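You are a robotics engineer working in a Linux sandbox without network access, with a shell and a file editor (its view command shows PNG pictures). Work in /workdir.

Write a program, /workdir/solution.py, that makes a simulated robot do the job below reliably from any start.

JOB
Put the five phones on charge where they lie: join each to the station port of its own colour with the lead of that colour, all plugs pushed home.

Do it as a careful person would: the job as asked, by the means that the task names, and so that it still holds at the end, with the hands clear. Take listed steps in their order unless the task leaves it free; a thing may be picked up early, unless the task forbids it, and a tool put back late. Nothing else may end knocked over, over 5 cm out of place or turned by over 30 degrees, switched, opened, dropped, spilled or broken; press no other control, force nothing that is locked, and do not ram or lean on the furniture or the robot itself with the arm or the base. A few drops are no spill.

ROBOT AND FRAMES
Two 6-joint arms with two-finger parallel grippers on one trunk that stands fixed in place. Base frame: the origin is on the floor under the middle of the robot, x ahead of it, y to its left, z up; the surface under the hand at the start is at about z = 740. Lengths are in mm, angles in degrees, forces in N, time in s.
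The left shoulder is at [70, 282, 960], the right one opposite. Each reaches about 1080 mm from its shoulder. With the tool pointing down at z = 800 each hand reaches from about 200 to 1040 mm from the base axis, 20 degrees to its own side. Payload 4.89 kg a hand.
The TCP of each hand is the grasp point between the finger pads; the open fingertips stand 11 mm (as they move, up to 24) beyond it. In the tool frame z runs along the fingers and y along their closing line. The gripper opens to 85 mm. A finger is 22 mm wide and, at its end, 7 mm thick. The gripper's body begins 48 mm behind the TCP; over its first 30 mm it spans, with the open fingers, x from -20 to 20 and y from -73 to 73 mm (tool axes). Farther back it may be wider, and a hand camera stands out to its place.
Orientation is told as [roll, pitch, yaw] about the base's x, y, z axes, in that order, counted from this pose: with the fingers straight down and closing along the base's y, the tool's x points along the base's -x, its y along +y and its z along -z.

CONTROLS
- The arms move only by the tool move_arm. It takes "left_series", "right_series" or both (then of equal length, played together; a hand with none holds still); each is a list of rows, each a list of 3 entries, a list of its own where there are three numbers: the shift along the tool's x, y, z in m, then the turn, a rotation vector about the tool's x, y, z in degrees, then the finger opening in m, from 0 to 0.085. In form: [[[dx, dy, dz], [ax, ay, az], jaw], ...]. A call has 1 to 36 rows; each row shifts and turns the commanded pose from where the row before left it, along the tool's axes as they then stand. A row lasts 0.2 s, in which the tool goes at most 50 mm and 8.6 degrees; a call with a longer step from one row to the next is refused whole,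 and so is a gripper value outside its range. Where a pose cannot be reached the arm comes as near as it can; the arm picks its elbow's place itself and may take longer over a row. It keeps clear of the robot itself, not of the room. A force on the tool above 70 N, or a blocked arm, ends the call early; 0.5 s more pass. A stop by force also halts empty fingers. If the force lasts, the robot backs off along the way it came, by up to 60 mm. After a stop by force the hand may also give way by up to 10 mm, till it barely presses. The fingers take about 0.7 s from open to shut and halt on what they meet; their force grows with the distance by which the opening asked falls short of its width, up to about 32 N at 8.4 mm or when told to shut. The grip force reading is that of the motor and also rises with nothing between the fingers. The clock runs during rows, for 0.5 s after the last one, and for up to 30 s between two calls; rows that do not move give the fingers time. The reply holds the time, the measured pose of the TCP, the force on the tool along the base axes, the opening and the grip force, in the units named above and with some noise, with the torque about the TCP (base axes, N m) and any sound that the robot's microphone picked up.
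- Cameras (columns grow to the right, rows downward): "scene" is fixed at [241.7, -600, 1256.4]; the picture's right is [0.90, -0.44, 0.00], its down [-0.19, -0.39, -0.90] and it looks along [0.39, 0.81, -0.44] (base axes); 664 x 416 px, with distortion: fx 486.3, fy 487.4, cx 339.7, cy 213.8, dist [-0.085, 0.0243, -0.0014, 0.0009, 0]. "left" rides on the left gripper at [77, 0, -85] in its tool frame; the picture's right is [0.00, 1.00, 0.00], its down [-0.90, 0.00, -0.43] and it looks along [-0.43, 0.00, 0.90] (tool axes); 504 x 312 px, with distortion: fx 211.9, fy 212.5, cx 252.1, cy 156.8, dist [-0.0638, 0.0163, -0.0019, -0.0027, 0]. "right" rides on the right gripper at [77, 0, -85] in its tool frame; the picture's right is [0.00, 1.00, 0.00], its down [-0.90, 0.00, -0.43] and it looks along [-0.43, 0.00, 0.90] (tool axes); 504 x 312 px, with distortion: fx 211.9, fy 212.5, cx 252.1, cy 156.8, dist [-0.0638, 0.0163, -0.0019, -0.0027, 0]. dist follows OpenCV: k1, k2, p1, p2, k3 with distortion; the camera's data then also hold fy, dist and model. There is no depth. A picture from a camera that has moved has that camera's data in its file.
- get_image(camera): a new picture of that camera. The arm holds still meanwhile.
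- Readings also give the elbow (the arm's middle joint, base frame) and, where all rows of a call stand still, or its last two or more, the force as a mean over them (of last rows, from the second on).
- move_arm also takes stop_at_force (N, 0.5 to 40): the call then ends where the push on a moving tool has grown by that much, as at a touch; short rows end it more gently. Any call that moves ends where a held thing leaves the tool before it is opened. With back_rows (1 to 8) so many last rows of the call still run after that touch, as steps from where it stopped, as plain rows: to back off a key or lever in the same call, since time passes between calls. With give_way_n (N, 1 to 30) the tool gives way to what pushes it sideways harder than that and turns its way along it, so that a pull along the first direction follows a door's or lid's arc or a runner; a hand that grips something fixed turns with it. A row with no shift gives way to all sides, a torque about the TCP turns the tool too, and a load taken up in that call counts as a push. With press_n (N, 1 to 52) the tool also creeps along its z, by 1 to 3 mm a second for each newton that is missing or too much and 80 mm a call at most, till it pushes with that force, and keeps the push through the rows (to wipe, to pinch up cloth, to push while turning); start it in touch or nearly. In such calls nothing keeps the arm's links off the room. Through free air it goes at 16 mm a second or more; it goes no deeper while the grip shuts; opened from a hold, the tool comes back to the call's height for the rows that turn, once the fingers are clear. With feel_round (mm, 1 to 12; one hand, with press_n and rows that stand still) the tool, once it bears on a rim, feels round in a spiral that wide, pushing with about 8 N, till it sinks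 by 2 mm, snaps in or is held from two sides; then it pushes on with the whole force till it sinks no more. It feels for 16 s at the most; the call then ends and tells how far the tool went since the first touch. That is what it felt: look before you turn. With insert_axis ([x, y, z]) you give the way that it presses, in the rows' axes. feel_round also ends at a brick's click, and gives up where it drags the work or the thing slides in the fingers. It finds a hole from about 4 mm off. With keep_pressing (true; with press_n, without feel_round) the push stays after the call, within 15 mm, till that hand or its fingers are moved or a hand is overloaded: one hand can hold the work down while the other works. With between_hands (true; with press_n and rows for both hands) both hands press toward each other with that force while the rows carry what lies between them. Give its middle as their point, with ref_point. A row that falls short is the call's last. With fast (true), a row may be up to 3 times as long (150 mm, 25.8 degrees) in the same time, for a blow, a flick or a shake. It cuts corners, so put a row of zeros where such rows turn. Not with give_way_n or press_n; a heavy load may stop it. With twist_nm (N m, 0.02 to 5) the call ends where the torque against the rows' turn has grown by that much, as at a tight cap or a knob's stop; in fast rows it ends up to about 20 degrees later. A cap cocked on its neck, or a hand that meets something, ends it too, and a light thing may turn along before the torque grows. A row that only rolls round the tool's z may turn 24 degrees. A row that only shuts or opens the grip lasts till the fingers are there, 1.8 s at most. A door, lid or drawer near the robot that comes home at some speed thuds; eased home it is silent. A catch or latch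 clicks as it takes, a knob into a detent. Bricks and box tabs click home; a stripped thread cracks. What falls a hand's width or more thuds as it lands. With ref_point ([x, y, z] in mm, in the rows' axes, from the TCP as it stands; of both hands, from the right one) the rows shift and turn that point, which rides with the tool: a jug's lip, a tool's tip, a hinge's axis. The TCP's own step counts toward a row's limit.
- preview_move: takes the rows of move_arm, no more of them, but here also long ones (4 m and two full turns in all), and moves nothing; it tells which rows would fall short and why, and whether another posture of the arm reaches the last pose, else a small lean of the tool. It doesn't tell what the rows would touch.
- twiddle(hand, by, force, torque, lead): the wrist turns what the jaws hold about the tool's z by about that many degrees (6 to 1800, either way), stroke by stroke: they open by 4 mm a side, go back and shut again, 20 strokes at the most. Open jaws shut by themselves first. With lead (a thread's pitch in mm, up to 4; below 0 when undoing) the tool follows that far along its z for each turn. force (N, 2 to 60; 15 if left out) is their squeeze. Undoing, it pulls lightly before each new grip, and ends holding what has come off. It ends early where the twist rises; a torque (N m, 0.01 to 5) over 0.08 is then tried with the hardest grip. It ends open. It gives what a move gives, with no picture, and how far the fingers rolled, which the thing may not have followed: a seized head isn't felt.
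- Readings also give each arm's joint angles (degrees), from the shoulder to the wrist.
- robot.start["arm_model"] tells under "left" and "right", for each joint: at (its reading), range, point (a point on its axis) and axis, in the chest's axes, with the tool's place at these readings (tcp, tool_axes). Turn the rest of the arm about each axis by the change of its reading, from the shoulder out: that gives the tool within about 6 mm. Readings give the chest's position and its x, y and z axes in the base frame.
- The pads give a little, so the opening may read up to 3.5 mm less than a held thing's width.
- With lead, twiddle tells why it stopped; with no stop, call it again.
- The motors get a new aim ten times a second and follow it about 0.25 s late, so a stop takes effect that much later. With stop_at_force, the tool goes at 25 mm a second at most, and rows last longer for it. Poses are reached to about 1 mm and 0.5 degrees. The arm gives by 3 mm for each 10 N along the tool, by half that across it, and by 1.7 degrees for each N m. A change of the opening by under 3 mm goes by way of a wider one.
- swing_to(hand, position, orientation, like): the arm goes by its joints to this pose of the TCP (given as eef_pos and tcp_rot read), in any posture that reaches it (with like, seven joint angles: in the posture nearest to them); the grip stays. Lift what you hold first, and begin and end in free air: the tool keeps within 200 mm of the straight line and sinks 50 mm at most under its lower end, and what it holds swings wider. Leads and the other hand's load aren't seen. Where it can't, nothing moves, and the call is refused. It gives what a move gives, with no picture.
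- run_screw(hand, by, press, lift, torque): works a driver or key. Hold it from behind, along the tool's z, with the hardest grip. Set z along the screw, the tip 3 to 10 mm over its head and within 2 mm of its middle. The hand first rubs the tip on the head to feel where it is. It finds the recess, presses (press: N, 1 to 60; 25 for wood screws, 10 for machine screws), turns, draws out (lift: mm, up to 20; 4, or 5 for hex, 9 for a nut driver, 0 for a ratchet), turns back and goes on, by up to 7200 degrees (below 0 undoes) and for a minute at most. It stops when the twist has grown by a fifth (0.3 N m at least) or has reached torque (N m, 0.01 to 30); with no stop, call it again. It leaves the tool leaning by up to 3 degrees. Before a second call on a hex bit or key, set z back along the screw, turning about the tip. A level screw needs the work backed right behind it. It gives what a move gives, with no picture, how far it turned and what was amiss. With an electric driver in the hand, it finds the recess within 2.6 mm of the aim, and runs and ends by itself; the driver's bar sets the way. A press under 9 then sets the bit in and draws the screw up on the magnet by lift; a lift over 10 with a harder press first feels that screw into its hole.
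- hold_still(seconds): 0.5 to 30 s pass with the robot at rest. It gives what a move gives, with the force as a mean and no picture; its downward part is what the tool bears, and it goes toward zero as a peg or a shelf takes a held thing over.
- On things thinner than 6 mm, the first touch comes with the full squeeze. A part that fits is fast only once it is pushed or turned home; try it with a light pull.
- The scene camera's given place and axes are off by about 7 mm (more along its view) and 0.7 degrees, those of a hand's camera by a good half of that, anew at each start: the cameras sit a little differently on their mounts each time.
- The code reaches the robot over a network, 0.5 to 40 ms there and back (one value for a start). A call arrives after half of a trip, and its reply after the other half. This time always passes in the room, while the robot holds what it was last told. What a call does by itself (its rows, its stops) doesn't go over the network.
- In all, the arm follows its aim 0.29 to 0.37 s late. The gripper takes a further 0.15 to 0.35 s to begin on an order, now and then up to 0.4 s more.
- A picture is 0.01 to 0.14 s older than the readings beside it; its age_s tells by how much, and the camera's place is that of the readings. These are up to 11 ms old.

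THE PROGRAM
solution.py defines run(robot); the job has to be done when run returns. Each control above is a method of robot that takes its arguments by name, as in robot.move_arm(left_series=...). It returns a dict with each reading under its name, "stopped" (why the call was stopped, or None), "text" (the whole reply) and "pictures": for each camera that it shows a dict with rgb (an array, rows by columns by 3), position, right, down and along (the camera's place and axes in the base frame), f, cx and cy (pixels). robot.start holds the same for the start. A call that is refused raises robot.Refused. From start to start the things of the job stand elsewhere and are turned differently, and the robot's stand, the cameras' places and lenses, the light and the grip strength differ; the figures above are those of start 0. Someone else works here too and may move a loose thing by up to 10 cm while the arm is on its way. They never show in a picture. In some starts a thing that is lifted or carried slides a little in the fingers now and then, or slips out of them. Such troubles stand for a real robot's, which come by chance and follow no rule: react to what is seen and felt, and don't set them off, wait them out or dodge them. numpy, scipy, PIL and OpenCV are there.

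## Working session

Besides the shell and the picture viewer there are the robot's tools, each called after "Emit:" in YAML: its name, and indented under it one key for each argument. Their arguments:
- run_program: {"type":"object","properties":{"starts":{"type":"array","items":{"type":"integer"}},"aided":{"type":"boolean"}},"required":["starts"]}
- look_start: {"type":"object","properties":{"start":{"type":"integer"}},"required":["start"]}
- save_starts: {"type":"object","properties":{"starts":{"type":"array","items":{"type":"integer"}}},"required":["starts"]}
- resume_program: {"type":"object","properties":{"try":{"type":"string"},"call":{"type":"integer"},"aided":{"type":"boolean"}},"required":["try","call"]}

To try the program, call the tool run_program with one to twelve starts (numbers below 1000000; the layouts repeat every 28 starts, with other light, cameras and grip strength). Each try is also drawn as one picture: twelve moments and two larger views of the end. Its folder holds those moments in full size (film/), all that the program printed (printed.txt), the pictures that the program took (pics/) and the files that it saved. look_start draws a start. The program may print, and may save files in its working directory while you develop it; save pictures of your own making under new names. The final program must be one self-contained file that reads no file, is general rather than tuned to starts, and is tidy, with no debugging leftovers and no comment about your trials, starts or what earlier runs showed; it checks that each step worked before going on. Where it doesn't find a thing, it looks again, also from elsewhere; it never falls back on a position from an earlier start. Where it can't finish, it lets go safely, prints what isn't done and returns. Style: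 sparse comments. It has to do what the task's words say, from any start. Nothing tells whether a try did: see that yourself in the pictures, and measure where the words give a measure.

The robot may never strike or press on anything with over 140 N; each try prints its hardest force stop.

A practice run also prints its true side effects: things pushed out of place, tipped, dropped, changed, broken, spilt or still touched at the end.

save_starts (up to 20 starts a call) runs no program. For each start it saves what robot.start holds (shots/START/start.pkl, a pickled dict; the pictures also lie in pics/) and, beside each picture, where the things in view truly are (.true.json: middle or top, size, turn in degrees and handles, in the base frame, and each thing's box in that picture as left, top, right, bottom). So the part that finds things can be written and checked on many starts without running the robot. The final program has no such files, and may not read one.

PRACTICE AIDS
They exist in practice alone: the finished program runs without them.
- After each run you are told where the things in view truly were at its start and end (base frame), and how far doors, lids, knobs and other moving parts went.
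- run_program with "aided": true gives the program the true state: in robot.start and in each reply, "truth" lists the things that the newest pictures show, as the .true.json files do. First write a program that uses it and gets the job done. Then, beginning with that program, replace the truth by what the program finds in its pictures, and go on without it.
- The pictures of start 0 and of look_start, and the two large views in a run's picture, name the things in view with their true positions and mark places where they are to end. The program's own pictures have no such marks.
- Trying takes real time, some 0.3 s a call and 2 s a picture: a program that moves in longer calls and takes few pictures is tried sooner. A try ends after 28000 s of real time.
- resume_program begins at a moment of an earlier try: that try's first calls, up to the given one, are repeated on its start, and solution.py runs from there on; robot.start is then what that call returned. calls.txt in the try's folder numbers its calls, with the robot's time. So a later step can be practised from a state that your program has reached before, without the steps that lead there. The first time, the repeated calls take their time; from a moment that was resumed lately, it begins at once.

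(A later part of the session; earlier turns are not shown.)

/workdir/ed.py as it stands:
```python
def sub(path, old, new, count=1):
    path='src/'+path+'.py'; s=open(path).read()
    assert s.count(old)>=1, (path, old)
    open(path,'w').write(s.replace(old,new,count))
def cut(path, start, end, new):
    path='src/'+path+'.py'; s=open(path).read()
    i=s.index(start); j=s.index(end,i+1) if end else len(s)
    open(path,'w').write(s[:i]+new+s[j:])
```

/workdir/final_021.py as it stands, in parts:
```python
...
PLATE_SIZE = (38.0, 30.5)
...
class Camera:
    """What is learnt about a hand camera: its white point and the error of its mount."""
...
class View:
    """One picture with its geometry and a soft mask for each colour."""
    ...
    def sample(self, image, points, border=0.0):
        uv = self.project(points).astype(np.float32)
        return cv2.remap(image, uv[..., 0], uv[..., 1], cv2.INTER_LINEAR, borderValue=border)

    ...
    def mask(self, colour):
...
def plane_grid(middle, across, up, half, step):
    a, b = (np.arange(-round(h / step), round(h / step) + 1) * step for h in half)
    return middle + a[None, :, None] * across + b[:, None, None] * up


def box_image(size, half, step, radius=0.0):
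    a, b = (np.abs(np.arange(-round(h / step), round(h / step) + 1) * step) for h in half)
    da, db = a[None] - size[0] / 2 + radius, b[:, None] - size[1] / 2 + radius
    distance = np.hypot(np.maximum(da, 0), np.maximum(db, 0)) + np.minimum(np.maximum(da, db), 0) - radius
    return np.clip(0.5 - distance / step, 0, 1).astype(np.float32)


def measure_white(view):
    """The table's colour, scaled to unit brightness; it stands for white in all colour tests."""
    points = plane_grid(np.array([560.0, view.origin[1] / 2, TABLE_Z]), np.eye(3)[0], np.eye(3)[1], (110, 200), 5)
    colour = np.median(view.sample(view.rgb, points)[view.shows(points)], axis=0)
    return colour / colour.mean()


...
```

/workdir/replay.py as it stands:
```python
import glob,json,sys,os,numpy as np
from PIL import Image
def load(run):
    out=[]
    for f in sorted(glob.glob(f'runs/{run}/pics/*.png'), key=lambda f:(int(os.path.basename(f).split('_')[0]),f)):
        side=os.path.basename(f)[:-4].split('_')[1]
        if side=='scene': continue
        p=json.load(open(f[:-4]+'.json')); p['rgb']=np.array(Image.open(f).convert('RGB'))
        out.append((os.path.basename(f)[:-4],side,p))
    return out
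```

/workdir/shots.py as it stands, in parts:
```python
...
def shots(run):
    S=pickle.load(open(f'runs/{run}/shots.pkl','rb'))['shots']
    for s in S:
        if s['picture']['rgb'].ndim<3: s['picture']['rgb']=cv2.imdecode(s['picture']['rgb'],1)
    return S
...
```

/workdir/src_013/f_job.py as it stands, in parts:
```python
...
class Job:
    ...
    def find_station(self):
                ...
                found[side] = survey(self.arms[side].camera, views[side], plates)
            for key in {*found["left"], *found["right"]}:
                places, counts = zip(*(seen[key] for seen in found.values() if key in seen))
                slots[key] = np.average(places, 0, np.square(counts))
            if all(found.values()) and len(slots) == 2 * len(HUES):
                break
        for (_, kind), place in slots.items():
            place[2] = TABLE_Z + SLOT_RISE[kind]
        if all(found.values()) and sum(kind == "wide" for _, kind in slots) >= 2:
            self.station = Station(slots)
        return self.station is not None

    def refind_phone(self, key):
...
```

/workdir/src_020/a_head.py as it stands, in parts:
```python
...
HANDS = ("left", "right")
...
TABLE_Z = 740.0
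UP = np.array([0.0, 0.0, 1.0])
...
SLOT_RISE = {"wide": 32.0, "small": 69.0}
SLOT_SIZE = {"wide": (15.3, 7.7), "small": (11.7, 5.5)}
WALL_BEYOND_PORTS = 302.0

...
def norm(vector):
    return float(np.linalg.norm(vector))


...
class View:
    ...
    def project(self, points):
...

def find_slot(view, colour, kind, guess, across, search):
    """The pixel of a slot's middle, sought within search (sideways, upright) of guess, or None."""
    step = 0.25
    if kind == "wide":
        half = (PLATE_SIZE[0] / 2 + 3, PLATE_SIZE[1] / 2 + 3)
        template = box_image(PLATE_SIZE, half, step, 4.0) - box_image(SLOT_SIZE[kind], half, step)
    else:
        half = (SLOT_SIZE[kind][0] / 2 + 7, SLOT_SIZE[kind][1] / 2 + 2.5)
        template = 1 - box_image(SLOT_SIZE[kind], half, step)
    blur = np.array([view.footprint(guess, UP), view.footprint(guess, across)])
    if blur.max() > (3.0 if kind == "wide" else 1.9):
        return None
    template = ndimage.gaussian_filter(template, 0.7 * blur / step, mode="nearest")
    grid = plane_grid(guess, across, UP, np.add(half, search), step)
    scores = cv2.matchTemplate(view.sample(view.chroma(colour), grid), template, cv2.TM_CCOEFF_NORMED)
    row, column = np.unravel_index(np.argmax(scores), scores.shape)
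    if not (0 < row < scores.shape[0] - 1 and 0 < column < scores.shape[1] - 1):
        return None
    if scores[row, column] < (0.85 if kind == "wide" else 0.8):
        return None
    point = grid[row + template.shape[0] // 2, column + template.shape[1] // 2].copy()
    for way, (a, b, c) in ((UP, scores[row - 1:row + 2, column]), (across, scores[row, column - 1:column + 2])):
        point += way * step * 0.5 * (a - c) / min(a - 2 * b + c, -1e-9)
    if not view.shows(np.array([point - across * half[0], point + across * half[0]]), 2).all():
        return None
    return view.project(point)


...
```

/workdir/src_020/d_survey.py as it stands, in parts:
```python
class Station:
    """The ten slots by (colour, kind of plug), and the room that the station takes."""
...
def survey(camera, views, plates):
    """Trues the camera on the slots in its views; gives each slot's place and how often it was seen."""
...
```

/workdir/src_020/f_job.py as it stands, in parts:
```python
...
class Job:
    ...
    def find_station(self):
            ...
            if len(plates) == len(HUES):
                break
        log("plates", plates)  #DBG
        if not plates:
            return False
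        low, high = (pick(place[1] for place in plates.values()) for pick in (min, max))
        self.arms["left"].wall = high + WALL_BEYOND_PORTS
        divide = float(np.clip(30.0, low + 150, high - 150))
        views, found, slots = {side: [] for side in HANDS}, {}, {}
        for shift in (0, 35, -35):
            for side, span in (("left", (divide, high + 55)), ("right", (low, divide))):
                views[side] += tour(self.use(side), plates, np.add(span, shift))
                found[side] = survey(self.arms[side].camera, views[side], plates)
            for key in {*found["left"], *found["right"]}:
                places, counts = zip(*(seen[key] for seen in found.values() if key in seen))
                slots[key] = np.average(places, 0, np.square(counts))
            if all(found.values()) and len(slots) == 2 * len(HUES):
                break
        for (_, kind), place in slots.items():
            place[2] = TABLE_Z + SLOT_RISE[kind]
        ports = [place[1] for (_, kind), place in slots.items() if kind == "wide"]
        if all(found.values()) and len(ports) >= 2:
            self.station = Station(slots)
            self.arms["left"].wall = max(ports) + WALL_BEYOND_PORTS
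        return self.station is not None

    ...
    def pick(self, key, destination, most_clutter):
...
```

View /workdir/v/plates.png

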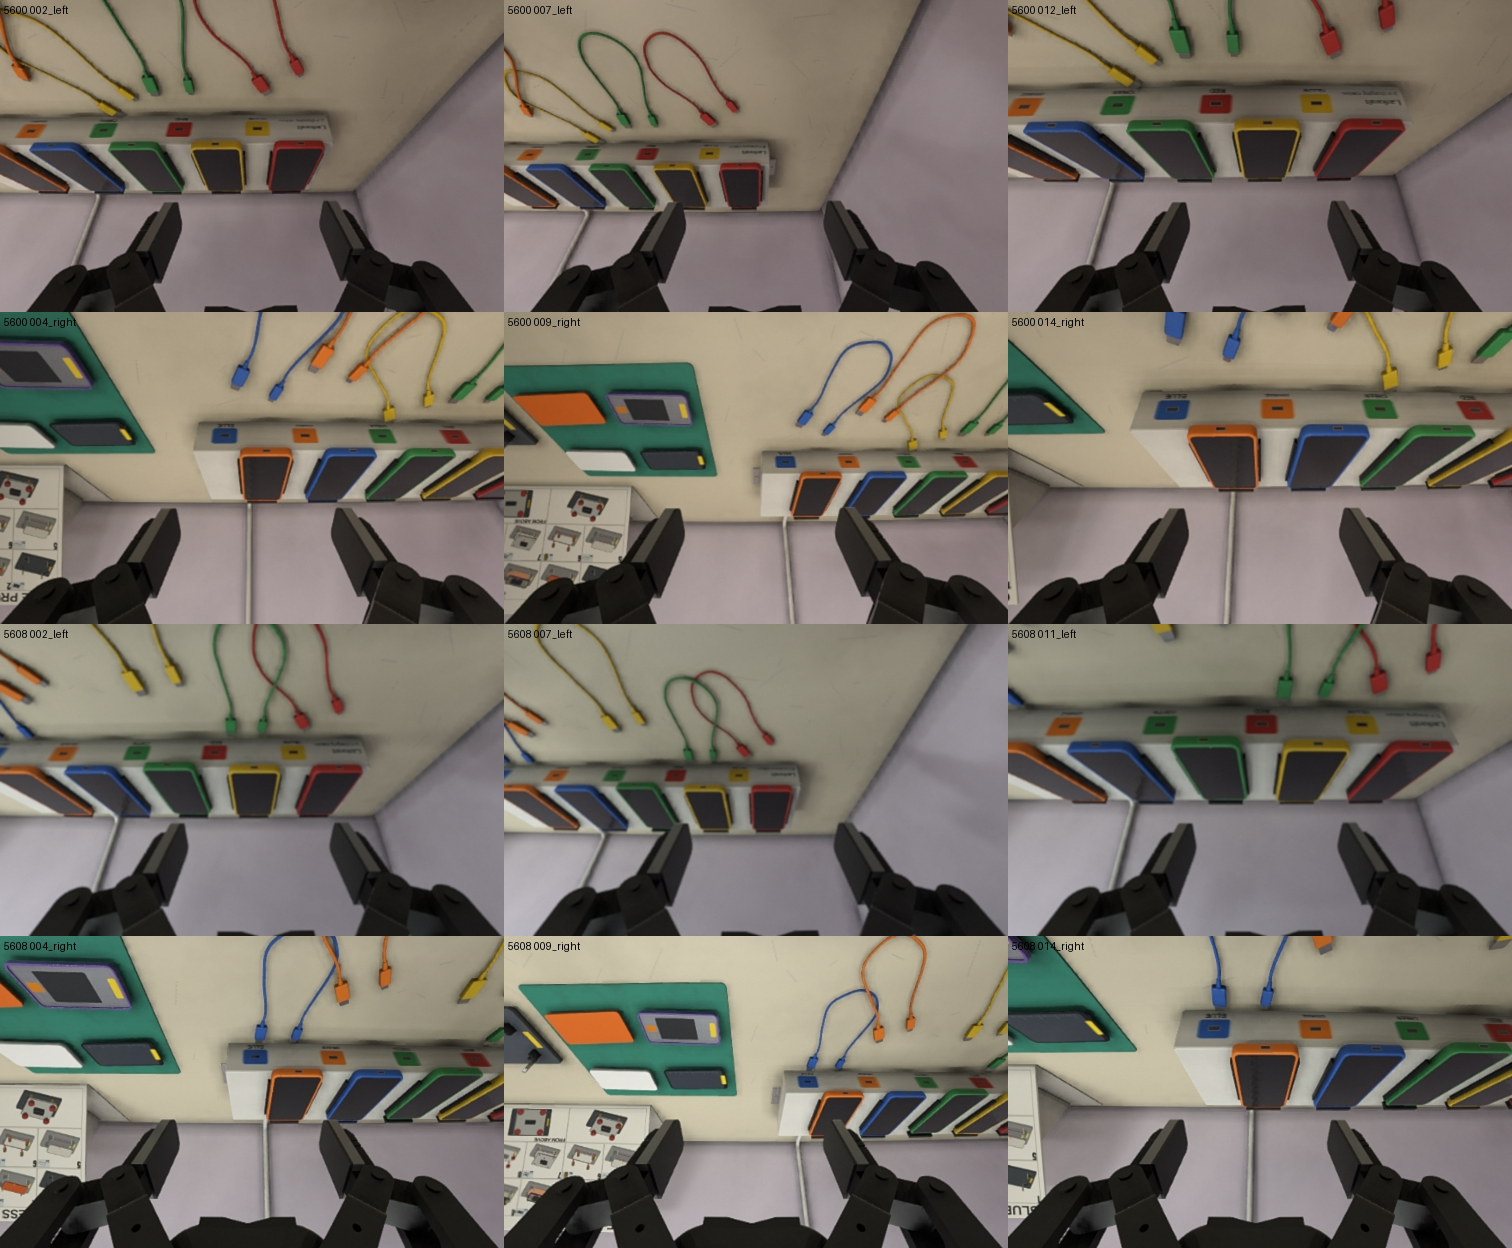

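```bash
cd /workdir && cat > r2.py <<'EOF'
import sys,numpy as np,cv2
from replay import load
import final_021 as S
np.set_printoptions(precision=2,suppress=True,linewidth=200)
step, half = 2.0, (S.PLATE_SIZE[0] / 2 + 8, S.PLATE_SIZE[1] / 2 + 6)
inside = S.box_image(S.PLATE_SIZE, half, step)
template = inside / inside.sum() - (1 - inside) / (1 - inside).sum()
def scores(view,x):
    grid = S.plane_grid(np.array([x, 100.0, 772.]), np.eye(3)[1], S.UP, (600, half[1]), step)
    return np.array([cv2.matchTemplate(view.sample(view.mask(c),grid), template, cv2.TM_CCORR)[0].max() for c in S.HUES])
for run in ('024_start5600','024_start5608'):
    P=load(run); cams={s:S.Camera() for s in S.HANDS}
    for n,s,p in P[:2]: cams[s].white=S.measure_white(S.View(p,cams[s]))
    for n,s,p in P[2:4]:
        v=S.View(p,cams[s]); print(run,n,list(S.HUES))
        for x in range(708,740,4): print('  ',x,scores(v,x))
EOF
python3 r2.py; grep -n "plates" src/*.py | grep -v old_job | grep -v "^src/x"; ls shots | wc -l; ls -d runs/0{19,20,21,22,24}_* | wc -l
```

```text
024_start5600 002_left ['red', 'orange', 'yellow', 'green', 'blue']
   708 [0.05 0.   0.1  0.03 0.  ]
   712 [0.16 0.1  0.21 0.14 0.  ]
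   716 [0.25 0.21 0.33 0.24 0.  ]
   720 [0.35 0.32 0.45 0.34 0.  ]
   724 [0.49 0.43 0.61 0.46 0.  ]
   728 [0.68 0.59 0.8  0.63 0.  ]
   732 [0.85 0.77 0.9  0.81 0.  ]
   736 [0.81 0.88 0.72 0.84 0.  ]
024_start5600 004_right ['red', 'orange', 'yellow', 'green', 'blue']
   708 [0.46 0.48 0.2  0.47 0.46]
   712 [0.66 0.67 0.24 0.65 0.63]
   716 [0.83 0.87 0.26 0.85 0.81]
   720 [0.79 0.85 0.23 0.81 0.85]
   724 [0.58 0.63 0.17 0.6  0.67]
   728 [0.41 0.46 0.12 0.43 0.5 ]
   732 [0.31 0.35 0.07 0.31 0.39]
   736 [0.22 0.24 0.03 0.22 0.29]
024_start5608 002_left ['red', 'orange', 'yellow', 'green', 'blue']
   708 [0.18 0.18 0.19 0.2  0.05]
   712 [0.28 0.29 0.3  0.29 0.1 ]
   716 [0.39 0.4  0.42 0.42 0.13]
   720 [0.58 0.54 0.58 0.58 0.15]
   724 [0.76 0.72 0.78 0.77 0.16]
   728 [0.86 0.87 0.89 0.84 0.15]
   732 [0.72 0.78 0.75 0.68 0.11]
   736 [0.53 0.58 0.55 0.48 0.05]
024_start5608 004_right ['red', 'orange', 'yellow', 'green', 'blue']
   708 [0.69 0.77 0.22 0.71 0.8 ]
   712 [0.83 0.88 0.19 0.85 0.86]
   716 [0.72 0.72 0.13 0.7  0.69]
   720 [0.52 0.51 0.09 0.5  0.51]
   724 [0.37 0.37 0.05 0.35 0.39]
   728 [0.28 0.25 0.01 0.26 0.28]
   732 [0.2  0.14 0.   0.24 0.18]
   736 [0.1  0.11 0.   0.4  0.08]
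src/a_head.py:19:# The station, in mm: colour plates with their slots, and the phones on top.
src/a_head.py:148:def find_plates(views):
src/a_head.py:149:    """Rough places of the colour plates: the upright plane on which most of them look right."""
src/d_survey.py:93:def tour(arm, plates, span):
src/d_survey.py:95:    x, z = np.mean(list(plates.values()), axis=0)[[0, 2]]
src/d_survey.py:106:def survey(camera, views, plates):
src/d_survey.py:109:    guesses = {(colour, "wide"): place for colour, place in plates.items()}
src/f_job.py:91:        plates, views = {}, []
src/f_job.py:96:            plates = find_plates(views)
src/f_job.py:97:            if len(plates) == len(HUES):
src/f_job.py:99:        log("plates", plates)  #DBG
src/f_job.py:100:        if not plates:
src/f_job.py:102:        low, high = (pick(place[1] for place in plates.values()) for pick in (min, max))
src/f_job.py:108:                views[side] += tour(self.use(side), plates, np.add(span, shift))
src/f_job.py:109:                found[side] = survey(self.arms[side].camera, views[side], plates)
28
52
```

```bash
cd /workdir && cat ed.py && python3 - <<'EOF'
from ed import sub, cut
cut('a_head','def find_plates(views):','def find_slot(', '''def plates_in(view):
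    """The colour plates in one view, on the upright plane on which most of them look right."""
    step, half = 2.0, (PLATE_SIZE[0] / 2 + 8, PLATE_SIZE[1] / 2 + 6)
    inside = box_image(PLATE_SIZE, half, step)
    template = inside / inside.sum() - (1 - inside) / (1 - inside).sum()
    best_total, best = 0.0, {}
    for x in np.arange(560.0, 1040.0, 4.0):
        grid = plane_grid(np.array([x, 100.0, TABLE_Z + SLOT_RISE["wide"]]), np.eye(3)[1], UP, (600, half[1]), step)
        uv = view.project(grid).astype(np.float32)
        total, found = 0.0, {}
        for colour in HUES:
            strip = cv2.remap(view.mask(colour), uv[..., 0], uv[..., 1], cv2.INTER_LINEAR)
            scores = cv2.matchTemplate(strip, template, cv2.TM_CCORR)[0]
            if scores.max() > 0.5:
                total += scores.max()
                found[colour] = grid[template.shape[0] // 2, scores.argmax() + template.shape[1] // 2]
        if total > best_total:
            best_total, best = total, found
    return best


def find_plates(views):
    """Rough places of the colour plates. Views differ by their cameras' errors; those that agree are pooled."""
    rows = [row for row in map(plates_in, views) if len(row) > 1]

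    def agreeing(row):
        return [other for other in rows if any(norm(row[key] - other[key]) < 45 for key in row.keys() & other)]

    rows = max(map(agreeing, rows), key=lambda group: sum(map(len, group)), default=[])
    return {colour: np.median([row[colour] for row in rows if colour in row], axis=0)
            for colour in HUES if any(colour in row for row in rows)}


''')
sub('f_job','''        low, high = (pick(place[1] for place in plates.values()) for pick in (min, max))
        self.arms["left"].wall = high + WALL_BEYOND_PORTS
        divide = float(np.clip(30.0, low + 150, high - 150))
        views, found, slots = {side: [] for side in HANDS}, {}, {}
        for shift in (0, 35, -35):
''','''        views, found, slots = {side: [] for side in HANDS}, {}, {}
        for shift in (0, 35, -35):
            low, high = (pick(place[1] for place in plates.values()) for pick in (min, max))
            self.arms["left"].wall = high + WALL_BEYOND["wide"]
            divide = float(np.clip(30.0, low + 150, high - 150))
''')
sub('f_job','''len(slots) == 2 * len(HUES):
                break
''','''len(slots) == 2 * len(HUES):
                break
            plates.update(find_plates(views["left"] + views["right"]))
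''')
sub('f_job','''        ports = [place[1] for (_, kind), place in slots.items() if kind == "wide"]
        if all(found.values()) and len(ports) >= 2:
            self.station = Station(slots)
            self.arms["left"].wall = max(ports) + WALL_BEYOND_PORTS
''','''        if all(found.values()) and sum(kind == "wide" for _, kind in slots) >= 2:
            self.station = Station(slots)
            self.arms["left"].wall = max(place[1] + WALL_BEYOND[kind] for (_, kind), place in slots.items())
''')
sub('a_head','WALL_BEYOND_PORTS = 302.0','WALL_BEYOND = {"wide": 302.0, "small": 240.0}')
EOF
python3 final.py cand.py && grep -n -A46 "def find_station" cand.py; grep -n -B2 -A3 "^def find_slot" cand.py | head
```

```text
def sub(path, old, new, count=1):
    path='src/'+path+'.py'; s=open(path).read()
    assert s.count(old)>=1, (path, old)
    open(path,'w').write(s.replace(old,new,count))
def cut(path, start, end, new):
    path='src/'+path+'.py'; s=open(path).read()
    i=s.index(start); j=s.index(end,i+1) if end else len(s)
    open(path,'w').write(s[:i]+new+s[j:])
unused ['run', '__init__', '_']
undefined []
1403 lines; long: []
960:    def find_station(self):
961-        for arm in self.arms.values():
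962-            arm.camera.white = measure_white(View(self.robot.start["pictures"][arm.side], arm.camera))
963-        plates, views = {}, []
964-        for x, y, z, lean in ((580, 220, 960, 32), (520, 320, 1000, 25), (640, 160, 930, 38)):
965-            for arm in self.arms.values():
966-                arm.move([x, 60 + arm.sign * y, z], tool_axes(0, lean), rest=1)
967-                views.append(arm.look())
968-            plates = find_plates(views)
969-            if len(plates) == len(HUES):
970-                break
971-        if not plates:
972-            return False
973-        views, found, slots = {side: [] for side in HANDS}, {}, {}
974-        for shift in (0, 35, -35):
975-            low, high = (pick(place[1] for place in plates.values()) for pick in (min, max))
976-            self.arms["left"].wall = high + WALL_BEYOND["wide"]
977-            divide = float(np.clip(30.0, low + 150, high - 150))
978-            for side, span in (("left", (divide, high + 55)), ("right", (low, divide))):
979-                views[side] += tour(self.use(side), plates, np.add(span, shift))
980-                found[side] = survey(self.arms[side].camera, views[side], plates)
981-            for key in {*found["left"], *found["right"]}:
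982-                places, counts = zip(*(seen[key] for seen in found.values() if key in seen))
983-                slots[key] = np.average(places, 0, np.square(counts))
984-            if all(found.values()) and len(slots) == 2 * len(HUES):
985-                break
986-            plates.update(find_plates(views["left"] + views["right"]))
987-        for (_, kind), place in slots.items():
988-            place[2] = TABLE_Z + SLOT_RISE[kind]
989-        if all(found.values()) and sum(kind == "wide" for _, kind in slots) >= 2:
990-            self.station = Station(slots)
991-            self.arms["left"].wall = max(place[1] + WALL_BEYOND[kind] for (_, kind), place in slots.items())
992-        return self.station is not None
993-
994-    def refind_phone(self, key):
995-        station, slot = self.station, self.station.slots[key]
996-        arm = self.arm_for(slot)
997-        for yaw, lean in ((0, 32), (20, 24), (-20, 24)):
998-            self.fly(arm, *viewpoint(slot - UP * 12, 190, station.heading + yaw, lean), jaw=OPEN)
999-            view = arm.look()
1000-            pixel = find_slot(view, *key, slot, station.across, (5, 5))
1001-            if pixel is not None:
1002-                place = view.at_height(pixel, slot[2])
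1003-            else:
1004-                place = find_phone([view], key[0], slot, station.across)
1005-            if place is not None:
1006-                change = station.local(place) - station.local(slot)
179-
180-
181:def find_slot(view, colour, kind, guess, across, search):
182-    """The pixel of a slot's middle, sought within search (sideways, upright) of guess, or None."""
183-    step = 0.25
184-    if kind == "wide":
```

```bash
cd /workdir && nproc && cat > r3.py <<'EOF'
import sys,glob,os,pickle,re,time,numpy as np,cv2
from multiprocessing import Pool
from scipy.spatial.transform import Rotation as R
from replay import load
import cand as S, final_021 as O
cv2.setNumThreads(1)
def pics(run):
    if glob.glob(f'runs/{run}/pics/*.png'):
        P=load(run); return [(s,p) for _,s,p in P[:2]], [(s,p) for _,s,p in P[2:60]], None
    sh=pickle.load(open(f'runs/{run}/shots.pkl','rb'))['shots'][:60]
    return None,[(x['side'],dict(x['picture'],rgb=cv2.imdecode(x['picture']['rgb'],1))) for x in sh],{x['side']:x['white'] for x in sh}
def bend(p,m):
    A=np.array([p[k] for k in('right','down','along')],float).T; B=A@R.from_rotvec(m[3:],degrees=True).as_matrix()
    return dict(p,position=np.array(p['position'])+A@m[:3],right=B[:,0],down=B[:,1],along=B[:,2])
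PORT=dict(blue=-204,orange=-80,green=44,red=168,yellow=292); PH=dict(orange=-142,blue=-18,green=106,yellow=230,red=354)
def one(a):
    run,seed=a; st,P,white=pics(run); rng=np.random.default_rng(seed*1000+int(run.split('start')[1]))
    m={s:(rng.normal(0,1,6)*[4,4,4,.4,.4,.4] if seed else np.zeros(6)) for s in S.HANDS}
    out=[]
    for M in (O,S):
        cams={s:M.Camera() for s in S.HANDS}
        for s in cams: cams[s].white=white[s] if white else M.measure_white(M.View(dict(st)[s],cams[s]))
        V=[M.View(bend(p,m[s]),cams[s]) for s,p in P]
        plates=M.find_plates(V[:2]); out.append(len(plates))
    k=next(i for i in range(len(P)) if P[i][0]=='left'==P[i+1][0])
    found={s:S.survey(cams[s],V[k+7*j:k+7*j+7],plates) for j,s in enumerate(S.HANDS)} if plates else {}
    slots={}
    for key in {k for f in found.values() for k in f}:
        pl,c=zip(*(f[key] for f in found.values() if key in f)); slots[key]=np.average(pl,0,np.square(c))
    ex=ey=perr=99
    if slots:
        face=round((np.median([p[0] for (c,kd),p in slots.items() if kd=='wide'])-19.5)/50)*50+19.5
        off=round(np.median([p[1]-(PORT if kd=='wide' else PH)[c] for (c,kd),p in slots.items()])/50)*50
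        ex=max(abs(p[0]-face+10*(kd=='small')) for (c,kd),p in slots.items()); ey=max(abs(p[1]-off-(PORT if kd=='wide' else PH)[c]) for (c,kd),p in slots.items())
        perr=max(np.hypot(p[0]-face,p[1]-off-PORT[c]) for c,p in plates.items())
    return run,seed,out,len(slots),all(found.values()),round(ex,1),round(ey,1),round(perr)
if __name__=='__main__':
    runs=[os.path.basename(d) for p in ('019','020','021','022','024') for d in sorted(glob.glob(f'runs/{p}_*'))]
    with Pool(min(os.cpu_count(),8)) as pool: res=pool.map(one,[(r,s) for s in range(int(sys.argv[1]),int(sys.argv[2])) for r in runs])
    for seed in sorted({r[1] for r in res}):
        x=[r for r in res if r[1]==seed]
        print('seed',seed,'n',len(x),'old 5 plates',sum(r[2][0]==5 for r in x),'new',sum(r[2][1]==5 for r in x),'10 slots',sum(r[3]==10 and r[4] for r in x),'err x,y,plate max',max(r[5] for r in x),max(r[6] for r in x),max(r[7] for r in x),'median',np.median([r[5:] for r in x],0))
    for r in res:
        if r[2][1]<5 or r[3]<10 or not r[4] or r[5]>3 or r[6]>1.8: print(r)
EOF
time OMP_NUM_THREADS=1 OPENBLAS_NUM_THREADS=1 timeout 560 python3 r3.py 0 2
```

```text
2
seed 0 n 52 old 5 plates 50 new 52 10 slots 49 err x,y,plate max 24.7 1.9 15 median [1.  0.8 7.5]
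seed 1 n 52 old 5 plates 50 new 52 10 slots 43 err x,y,plate max 99 99 99 median [ 1.05  0.8  12.  ]
('019_start31', 0, [5, 5], 10, True, np.float64(3.7), np.float64(0.8), 7)
('019_start36', 0, [5, 5], 10, True, np.float64(6.3), np.float64(0.9), 5)
('019_start39', 0, [5, 5], 10, True, np.float64(16.7), np.float64(0.8), 9)
('020_start43', 0, [5, 5], 9, True, np.float64(24.7), np.float64(0.3), 10)
('020_start45', 0, [5, 5], 9, True, np.float64(1.3), np.float64(0.8), 10)
('021_start2027', 0, [5, 5], 10, True, np.float64(17.9), np.float64(1.9), 9)
('021_start40123', 0, [5, 5], 10, True, np.float64(15.9), np.float64(0.7), 12)
('021_start55', 0, [5, 5], 10, True, np.float64(15.7), np.float64(0.6), 2)
('022_start2027', 0, [5, 5], 10, True, np.float64(16.6), np.float64(1.3), 9)
('022_start67', 0, [5, 5], 10, True, np.float64(16.8), np.float64(0.8), 3)
('022_start95', 0, [5, 5], 10, True, np.float64(17.6), np.float64(0.6), 2)
('024_start5600', 0, [4, 5], 9, True, np.float64(0.5), np.float64(0.5), 13)
('024_start5603', 0, [5, 5], 10, True, np.float64(3.4), np.float64(0.8), 10)
('024_start5608', 0, [4, 5], 10, True, np.float64(7.0), np.float64(0.9), 9)
('024_start5611', 0, [5, 5], 10, True, np.float64(17.8), np.float64(1.0), 12)
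('024_start5615', 0, [5, 5], 10, True, np.float64(24.7), np.float64(0.7), 8)
('019_start29', 1, [5, 5], 6, False, np.float64(0.9), np.float64(1.1), 17)
('019_start31', 1, [5, 5], 10, True, np.float64(3.7), np.float64(0.7), 17)
('019_start36', 1, [5, 5], 10, True, np.float64(6.3), np.float64(0.9), 9)
('019_start39', 1, [5, 5], 10, True, np.float64(16.7), np.float64(0.8), 12)
('020_start42', 1, [5, 5], 8, False, np.float64(1.0), np.float64(0.6), 21)
('020_start43', 1, [4, 5], 9, True, np.float64(24.7), np.float64(0.3), 8)
('020_start45', 1, [5, 5], 0, False, 99, 99, 99)
('020_start46', 1, [5, 5], 9, False, np.float64(0.7), np.float64(0.6), 23)
('021_start2027', 1, [5, 5], 10, True, np.float64(17.9), np.float64(1.9), 10)
('021_start40123', 1, [5, 5], 10, True, np.float64(15.9), np.float64(0.7), 2)
('021_start54', 1, [5, 5], 0, False, 99, 99, 99)
('021_start55', 1, [5, 5], 10, True, np.float64(15.7), np.float64(0.6), 10)
('021_start777777', 1, [5, 5], 0, False, 99, 99, 99)
('022_start2027', 1, [5, 5], 10, True, np.float64(16.7), np.float64(1.3), 10)
('022_start67', 1, [5, 5], 10, True, np.float64(16.8), np.float64(0.8), 9)
('022_start95', 1, [5, 5], 10, True, np.float64(17.6), np.float64(0.6), 11)
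('024_start5600', 1, [5, 5], 9, True, np.float64(0.5), np.float64(0.5), 15)
('024_start5603', 1, [5, 5], 10, True, np.float64(3.4), np.float64(0.8), 15)
('024_start5605', 1, [5, 5], 9, True, np.float64(0.4), np.float64(0.3), 18)
('024_start5608', 1, [4, 5], 10, True, np.float64(7.0), np.float64(0.9), 16)
('024_start5611', 1, [5, 5], 10, True, np.float64(17.7), np.float64(1.0), 10)
('024_start5615', 1, [5, 5], 10, True, np.float64(24.6), np.float64(0.8), 9)
real	3m36.215s
user	6m39.397s
sys	0m22.819s
```

```bash
cd /workdir && cat > r4.py <<'EOF'
import numpy as np, r3
from r3 import *
np.set_printoptions(precision=1,suppress=True,linewidth=200)
ss,ad=S.sight_slots,S.adjust
def sight(views,g,a,search):
    r=ss(views,g,a,search); print('    sight',search,len(r),[sum(v is w for w,_,_ in r) for v in views]); return r
def adj(c,s,g):
    f,e=ad(c,s,g); print('    adjust err %.2f'%e,c.mount,{k[0][0]+k[1][0]:tuple(p[:2].round().astype(int).tolist()) for k,p in f.items()}); return f,e
S.sight_slots,S.adjust=sight,adj
for run,seed in [('020_start45',1),('021_start54',1),('021_start777777',1),('019_start29',1),('020_start42',1),('020_start45',0),('020_start43',0),('024_start5605',1)]:
    st,P,white=pics(run); rng=np.random.default_rng(seed*1000+int(run.split('start')[1]))
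    m={s:(rng.normal(0,1,6)*[4,4,4,.4,.4,.4] if seed else np.zeros(6)) for s in S.HANDS}
    cams={s:S.Camera() for s in S.HANDS}
    for s in cams: cams[s].white=white[s] if white else S.measure_white(S.View(dict(st)[s],cams[s]))
    V=[S.View(bend(p,m[s]),cams[s]) for s,p in P]; plates=S.find_plates(V[:2])
    print(run,seed,{c[0]:tuple(p[:2].tolist()) for c,p in plates.items()})
    k=next(i for i in range(len(P)) if P[i][0]=='left'==P[i+1][0])
    for j,s in enumerate(S.HANDS):
        print('  ',s,m[s]); f=S.survey(cams[s],V[k+7*j:k+7*j+7],plates); print('    ->',{k[0][0]+k[1][0]:c for k,(p,c) in f.items()})
EOF
OMP_NUM_THREADS=1 python3 r4.py | cut -c1-190
```

```text
020_start45 1 {'r': (842.0, 210.0), 'o': (842.0, -25.0), 'y': (842.0, 329.0), 'g': (842.0, 92.0), 'b': (842.0, -142.0)}
   left [-5.8 -5.6  1.8  0.2  0.  -0.1]
    sight (30, 28) 0 [0, 0, 0, 0, 0, 0, 0]
    -> {}
   right [ 1.3 -7.8  3.4  0.5  0.4 -0.4]
    sight (30, 28) 3 [0, 1, 2, 0, 0, 0, 0]
    -> {}
021_start54 1 {'r': (810.0, 162.0), 'o': (810.0, -75.0), 'y': (810.0, 280.0), 'g': (810.0, 44.0), 'b': (810.0, -192.0)}
   left [ 1.1 -3.2  9.1 -0.6  0.2  0.2]
    sight (30, 28) 3 [0, 0, 0, 0, 0, 3, 0]
    -> {}
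   right [ 3.7  2.5  7.1  0.3 -0.6  0. ]
    sight (30, 28) 7 [0, 1, 1, 0, 1, 3, 1]
    -> {}
021_start777777 1 {'r': (852.0, 172.0), 'o': (852.0, -68.0), 'y': (852.0, 290.0), 'g': (852.0, 52.0), 'b': (852.0, -188.0)}
   left [ 2.7 -0.6  2.4  0.2 -0.3  0.4]
    sight (30, 28) 0 [0, 0, 0, 0, 0, 0, 0]
    -> {}
   right [ 2.7  5.1  8.8 -0.8 -0.7  0.4]
    sight (30, 28) 0 [0, 0, 0, 0, 0, 0, 0]
    -> {}
019_start29 1 {'r': (806.0, 161.0), 'o': (806.0, -78.0), 'y': (806.0, 281.0), 'g': (806.0, 42.0), 'b': (806.0, -197.0)}
   left [-3.   2.2  2.4  0.4 -0.7  0.2]
    sight (30, 28) 2 [0, 0, 1, 0, 0, 1, 0]
    -> {}
   right [-0.7 -4.7  1.5  0.1 -0.1 -0.4]
    sight (30, 28) 20 [2, 3, 4, 1, 3, 4, 3]
    adjust err 0.16 [-1.1  5.  -1.8 -0.4 -0.   0.4] {'bw': (820, -203), 'gw': (819, 45), 'ow': (820, -79), 'rw': (820, 169)}
    sight (6, 6) 23 [2, 3, 4, 4, 3, 4, 3]
    adjust err 0.19 [-1.   5.  -1.5 -0.3 -0.   0.4] {'bw': (820, -203), 'gw': (820, 45), 'ow': (820, -79), 'rw': (820, 168)}
    sight (4, 4) 34 [3, 5, 5, 4, 5, 8, 4]
    adjust err 0.19 [-1.   5.3 -1.6 -0.3 -0.   0.4] {'bs': (809, -17), 'bw': (820, -203), 'gs': (808, 106), 'gw': (820, 45), 'os': (810, -141), 'ow': (820, -79), 'rw': (820, 169), 'ys': (807
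    -> {'bs': 3, 'bw': 6, 'gw': 6, 'os': 6, 'ow': 7, 'rw': 4}
020_start42 1 {'r': (810.0, 184.0), 'o': (810.0, -64.0), 'y': (810.0, 309.0), 'g': (810.0, 59.0), 'b': (810.0, -185.0)}
   left [  7.9 -10.4  -4.2   0.5  -0.3   0.4]
    sight (30, 28) 22 [2, 2, 4, 3, 3, 4, 4]
    adjust err 0.09 [-6.1 14.6  8.2 -0.3 -0.  -0.2] {'bw': (820, -204), 'gw': (820, 44), 'ow': (821, -80), 'rw': (820, 168), 'yw': (820, 292)}
    sight (6, 6) 23 [2, 2, 5, 3, 3, 4, 4]
    adjust err 0.09 [-6.  14.7  8.1 -0.3 -0.  -0.2] {'bw': (821, -204), 'gw': (820, 44), 'ow': (820, -80), 'rw': (820, 168), 'yw': (820, 292)}
    sight (4, 4) 39 [4, 5, 8, 3, 6, 8, 5]
    adjust err 0.11 [-6.1 14.7  8.2 -0.3 -0.  -0.2] {'bs': (809, -17), 'bw': (821, -204), 'gs': (810, 107), 'gw': (820, 44), 'os': (809, -141), 'ow': (820, -80), 'rs': (810, 354), 'rw': (820
    -> {'bw': 2, 'gs': 5, 'gw': 5, 'ow': 3, 'rs': 4, 'rw': 7, 'ys': 5, 'yw': 6}
   right [ 3.2  3.8  0.3 -0.1  1.1 -0.1]
    sight (30, 28) 7 [0, 3, 0, 0, 1, 2, 1]
    -> {}
020_start45 0 {'r': (862.0, 220.0), 'o': (862.0, -25.0), 'y': (862.0, 342.0), 'g': (862.0, 98.0), 'b': (862.0, -147.0)}
   left [0. 0. 0. 0. 0. 0.]
    sight (30, 28) 22 [2, 2, 5, 2, 3, 4, 4]
    adjust err 0.07 [-1.9  1.7 -4.8 -0.4  0.3  0. ] {'bw': (871, -155), 'gw': (870, 94), 'ow': (871, -30), 'rw': (870, 218), 'yw': (870, 342)}
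    sight (6, 6) 24 [2, 2, 5, 4, 3, 4, 4]
    adjust err 0.08 [-2.   1.8 -4.7 -0.4  0.4  0. ] {'bw': (871, -154), 'gw': (871, 94), 'ow': (871, -30), 'rw': (870, 218), 'yw': (870, 342)}
    sight (4, 4) 37 [3, 5, 6, 4, 6, 8, 5]
    adjust err 0.08 [-2.1  1.6 -4.7 -0.4  0.4  0. ] {'bs': (860, 32), 'bw': (871, -154), 'gs': (860, 156), 'gw': (870, 94), 'os': (860, -92), 'ow': (871, -30), 'rs': (860, 404), 'rw': (870, 
    -> {'bs': 2, 'bw': 3, 'gs': 4, 'gw': 5, 'ow': 4, 'rw': 7, 'ys': 5, 'yw': 5}
   right [0. 0. 0. 0. 0. 0.]
    sight (30, 28) 25 [2, 3, 5, 3, 3, 4, 5]
    adjust err 0.14 [-0.8  2.8  3.8 -0.1 -0.3 -0.2] {'bw': (871, -153), 'gw': (870, 95), 'ow': (871, -29), 'rw': (870, 218), 'yw': (869, 341)}
    sight (6, 6) 25 [2, 3, 5, 3, 3, 4, 5]
    adjust err 0.14 [-0.8  2.8  3.8 -0.1 -0.3 -0.2] {'bw': (871, -153), 'gw': (870, 95), 'ow': (871, -29), 'rw': (870, 218), 'yw': (869, 341)}
    sight (4, 4) 36 [3, 5, 7, 3, 4, 7, 7]
    adjust err 0.14 [-0.9  2.7  3.8 -0.1 -0.3 -0.2] {'bs': (860, 33), 'bw': (871, -153), 'gs': (858, 155), 'gw': (870, 95), 'os': (861, -91), 'ow': (871, -29), 'rw': (870, 218), 'yw': (870, 
    -> {'bs': 4, 'bw': 7, 'gw': 6, 'os': 6, 'ow': 7, 'rw': 3, 'yw': 2}
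020_start43 0 {'r': (716.0, 220.0), 'o': (714.0, -31.0), 'y': (716.0, 342.0), 'g': (714.0, 90.0), 'b': (712.0, -160.0)}
   left [0. 0. 0. 0. 0. 0.]
    sight (30, 28) 19 [2, 2, 4, 2, 2, 4, 3]
    adjust err 0.11 [-0.2  3.  -2.9 -0.2 -0.1  0.2] {'bw': (719, -154), 'gw': (720, 94), 'ow': (719, -30), 'rw': (720, 218), 'yw': (720, 342)}
    sight (6, 6) 20 [2, 2, 4, 3, 2, 4, 3]
    adjust err 0.11 [-0.2  2.8 -2.9 -0.2 -0.1  0.2] {'bw': (719, -154), 'gw': (720, 94), 'ow': (719, -30), 'rw': (720, 218), 'yw': (720, 342)}
    sight (4, 4) 32 [3, 4, 6, 3, 4, 8, 4]
    adjust err 0.12 [-0.2  2.7 -2.8 -0.2 -0.1  0.1] {'bs': (710, 32), 'bw': (719, -154), 'gs': (685, 156), 'gw': (720, 94), 'os': (709, -92), 'ow': (720, -30), 'rs': (710, 404), 'rw': (720, 
    -> {'bs': 2, 'bw': 3, 'gs': 4, 'gw': 3, 'ow': 4, 'rw': 5, 'ys': 4, 'yw': 5}
   right [0. 0. 0. 0. 0. 0.]
    sight (30, 28) 21 [2, 3, 3, 3, 3, 4, 3]
    adjust err 0.14 [ 4.2  5.7 -3.7 -0.1  0.1 -0.3] {'bw': (720, -154), 'gw': (720, 94), 'ow': (720, -30), 'rw': (718, 216)}
    sight (6, 6) 21 [2, 3, 3, 3, 3, 4, 3]
    adjust err 0.13 [ 4.2  5.6 -3.7 -0.1  0.1 -0.3] {'bw': (720, -154), 'gw': (720, 94), 'ow': (720, -30), 'rw': (718, 216)}
    sight (4, 4) 29 [3, 4, 4, 3, 4, 7, 4]
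    adjust err 0.13 [ 4.2  5.4 -3.7 -0.2  0.1 -0.3] {'bs': (707, 32), 'bw': (720, -154), 'gs': (683, 155), 'gw': (720, 94), 'os': (709, -92), 'ow': (720, -30), 'rw': (718, 216)}
    -> {'bw': 7, 'gw': 6, 'os': 6, 'ow': 7}
024_start5605 1 {'r': (764.0, 163.0), 'o': (764.0, -79.0), 'y': (764.0, 283.0), 'g': (764.0, 43.0), 'b': (752.0, -200.0)}
   left [ 6.1  1.3 -0.2 -0.2  0.1  0.3]
    sight (30, 28) 16 [2, 2, 3, 1, 3, 4, 1]
    adjust err 0.11 [-7.7 -3.8 -2.8  0.3 -0.4 -0.4] {'gw': (770, 44), 'ow': (770, -80), 'rw': (770, 168), 'yw': (770, 292)}
    sight (6, 6) 22 [2, 2, 4, 4, 3, 4, 3]
    adjust err 0.09 [-7.9 -3.9 -2.9  0.3 -0.4 -0.4] {'gw': (770, 44), 'ow': (770, -80), 'rw': (770, 168), 'yw': (770, 292)}
    sight (4, 4) 38 [4, 5, 7, 4, 6, 8, 4]
    adjust err 0.11 [-7.9 -4.  -2.9  0.2 -0.4 -0.4] {'bs': (760, -18), 'gs': (760, 106), 'gw': (770, 44), 'os': (759, -142), 'ow': (770, -80), 'rs': (760, 354), 'rw': (770, 168), 'ys': (760,
    -> {'bs': 2, 'gs': 5, 'gw': 5, 'ow': 4, 'rs': 3, 'rw': 7, 'ys': 5, 'yw': 6}
   right [ 1.1 -4.3 -1.   0.4 -0.1 -0.4]
    sight (30, 28) 19 [1, 2, 4, 3, 2, 3, 4]
    adjust err 0.10 [-1.9  5.1 -8.8 -0.3  0.1  0.6] {'gw': (769, 44), 'ow': (769, -80), 'rw': (769, 168), 'yw': (768, 290)}
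    sight (6, 6) 19 [1, 2, 4, 3, 2, 3, 4]
    adjust err 0.11 [-1.9  5.  -8.9 -0.3  0.1  0.6] {'gw': (769, 44), 'ow': (770, -80), 'rw': (769, 167), 'yw': (768, 290)}
    sight (4, 4) 33 [2, 4, 6, 3, 5, 7, 6]
    adjust err 0.12 [-2.   5.  -8.7 -0.3  0.1  0.7] {'bs': (759, -18), 'gs': (758, 105), 'gw': (769, 44), 'os': (760, -142), 'ow': (770, -80), 'rw': (769, 167), 'ys': (757, 228), 'yw': (769,
    -> {'bs': 5, 'gs': 2, 'gw': 6, 'os': 6, 'ow': 7, 'rw': 4, 'yw': 2}
```

```bash
cd /workdir && ls && cat src/d_survey.py
```

```text
base0.py
brief.sh
build.py
cand.py
colstat.py
ed.py
final.py
final_021.py
geo0.py
ins.py
m1.pkl
mont.py
off.py
pics
r1.py
r2.py
r3.py
r4.py
replay.py
rounds.sh
runs
shots
shots.py
show.py
slips.py
solution.py
src
src_011
src_012
src_013
src_018
src_020
start0
t1.py
t10.py
t2.py
t3.py
t4.py
t5.py
t6.py
t7.py
t8.py
t9.py
v
wall.py


class Station:
    """The ten slots by (colour, kind of plug), and the room that the station takes."""

    def __init__(self, slots):
        self.slots, self.seated = dict(slots), set()
        ports = np.array([place for (_, kind), place in slots.items() if kind == "wide"])
        self.middle = ports.mean(0)
        slope = np.polyfit(ports[:, 1], ports[:, 0], 1)[0] if len(ports) > 1 else 0.0
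        self.heading = -float(np.degrees(np.arctan(slope)))
        self.axes = turn("z", self.heading)
        self.inward, self.across = self.axes[:, 0], self.axes[:, 1]

    def local(self, points):
        return (points - self.middle) @ self.axes

    def at(self, x, y, height=0.0):
        return self.middle + self.axes @ [x, y, TABLE_Z + height - self.middle[2]]

    def standing_out(self, key):
        """How far a phone lies out from the stop behind it."""
        return max(0.0, -PHONE_OVERHANG - self.local(self.slots[key])[0]) if key[1] == "small" else 0.0

    def among_loops(self, place):
        """Whether cables that arch down from the phones may pass over this place."""
        sideways = [abs((place - self.slots[key]) @ self.across) for key in self.seated if key[1] == "small"]
        return self.local(place)[0] > -185 and min(sideways, default=np.inf) < 220

    def seated_plug(self, key):
        return Plug(*key, self.slots[key] - self.inward * SHAPES[key[1]].length / 2, self.axes)

    def boxes(self):
        sides = [self.local(place)[1] for place in self.slots.values()]
        top = SLOT_RISE["small"] - SLOT_RISE["wide"] - PHONE_THICKNESS / 2
        boxes = [([0, min(sides) - 45, -50], [200, max(sides) + 70, top])]
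        for key, place in self.slots.items():
            x, y, z = self.local(place)
            if key[1] == "small":
                for back, half in ((0, PHONE_WIDTH / 2 - 5), (4, PHONE_WIDTH / 2)):
                    boxes.append(([x + back, y - half, top], [200, y + half, top + PHONE_THICKNESS]))
            if key in self.seated:
                shape = SHAPES[key[1]]
                boxes.append(([x - shape.length - 1, y - shape.width / 2, z - 4.5], [x, y + shape.width / 2, z + 4.5]))
                boxes.append(([x - shape.length - 14, y - 3, z - 3], [x, y + 3, z + 3]))
        return np.array(boxes, float)

    def clearance(self, points):
        boxes, local = self.boxes(), self.local(points).reshape(-1, 1, 3)
        outside = np.maximum(boxes[:, 0] - local, local - boxes[:, 1])
        return float((np.linalg.norm(np.maximum(outside, 0), axis=-1) + np.minimum(outside.max(-1), 0)).min())

    def hides(self, view, points):
        """Which points the station, a phone or a seated plug covers in this view, or lie among the things beside it."""
        start, local = self.local(view.origin), self.local(points)
        ways = local - start
        ways = np.where(np.abs(ways) < 1e-6, 1e-6, ways).astype(np.float32)
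        hidden = (local[..., 0] > -190) & (local[..., 1] < self.boxes()[0, 0, 1] - 85)
        for low, high in (self.boxes() + [[-2.5], [2.5]] - start).astype(np.float32):
            first, second = low / ways, high / ways
            enter, leave = np.minimum(first, second).max(-1), np.maximum(first, second).min(-1)
            hidden |= (enter < leave) & (enter < 1) & (leave > 0)
        return hidden


def sight_slots(views, guesses, across, search):
    sightings = []
    for view in views:
        view.remount(view.camera.mount)
        for key, guess in guesses.items():
            pixel = find_slot(view, *key, guess, across, search) if view.shows(guess) else None
            if pixel is not None:
                sightings.append((view, key, pixel))
    return sightings


def find_phone(views, colour, middle, across):
    """The place of a phone's slot, sought along the row of phones through middle."""
    grid = plane_grid(middle, across, UP, (420, 20), 1.0)
    found = []
    for view in views:
        view.remount(view.camera.mount)
        band = view.sample(view.mask(colour), grid)
        scores = cv2.matchTemplate(band, np.full((11, 67), 1 / 737, np.float32), cv2.TM_CCORR)
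        row, column = np.unravel_index(np.argmax(scores), scores.shape)
        if scores[row, column] > 0.6:
            pixel = find_slot(view, colour, "small", grid[row + 5, column + 33], across, (24, 7))
            if pixel is not None:
                found.append(view.at_height(pixel, middle[2]))
    return np.median(found, axis=0) if found else None


def tour(arm, plates, span):
    """Pictures of this span of the station from several sides."""
    x, z = np.mean(list(plates.values()), axis=0)[[0, 2]]
    stops = [(0, -25, 28, 0), (0.05, 0, 44, 0), (0.4, 0, 30, 30), (0.5, 0, 8, 0), (0.6, 0, 30, -30),
             (0.95, 0, 44, 0), (1, 25, 28, 0)]
    views = []
    for share, yaw, lean, roll in stops if arm.side == "right" else stops[::-1]:
        target = np.array([x, span[0] + share * (span[1] - span[0]), z + 28])
        arm.move(*viewpoint(target, 205, yaw, lean, roll), rest=1)
        views.append(arm.look())
    return views


def survey(camera, views, plates):
    """Trues the camera on the slots in its views; gives each slot's place and how often it was seen."""
    across = np.eye(3)[1]
    guesses = {(colour, "wide"): place for colour, place in plates.items()}
    for search in ((30, 28), (6, 6)):
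        sightings = sight_slots(views, guesses, across, search)
        if len(sightings) < 8:
            return {}
        found, _ = adjust(camera, sightings, guesses)
        guesses.update(found)
    ends = np.mean(list(found.values()), axis=0) + [-PHONE_OVERHANG, 0, SLOT_RISE["small"] - SLOT_RISE["wide"]]
    for colour in HUES:
        place = find_phone(views, colour, ends, across)
        if place is not None:
            guesses[colour, "small"] = place
    sightings = sight_slots(views, guesses, across, (4, 4))
    found, error = adjust(camera, sightings, guesses)
    counts = {key: sum(k == key for _, k, _ in sightings) for key in found}
    log("mount", camera.mount, "rms %.3f" % error)  #DBG
    for key in found: log("    slot", key, found[key], counts[key])  #DBG
    return {key: (place, counts[key]) for key, place in found.items() if counts[key] >= 2 and error < 0.5}
```

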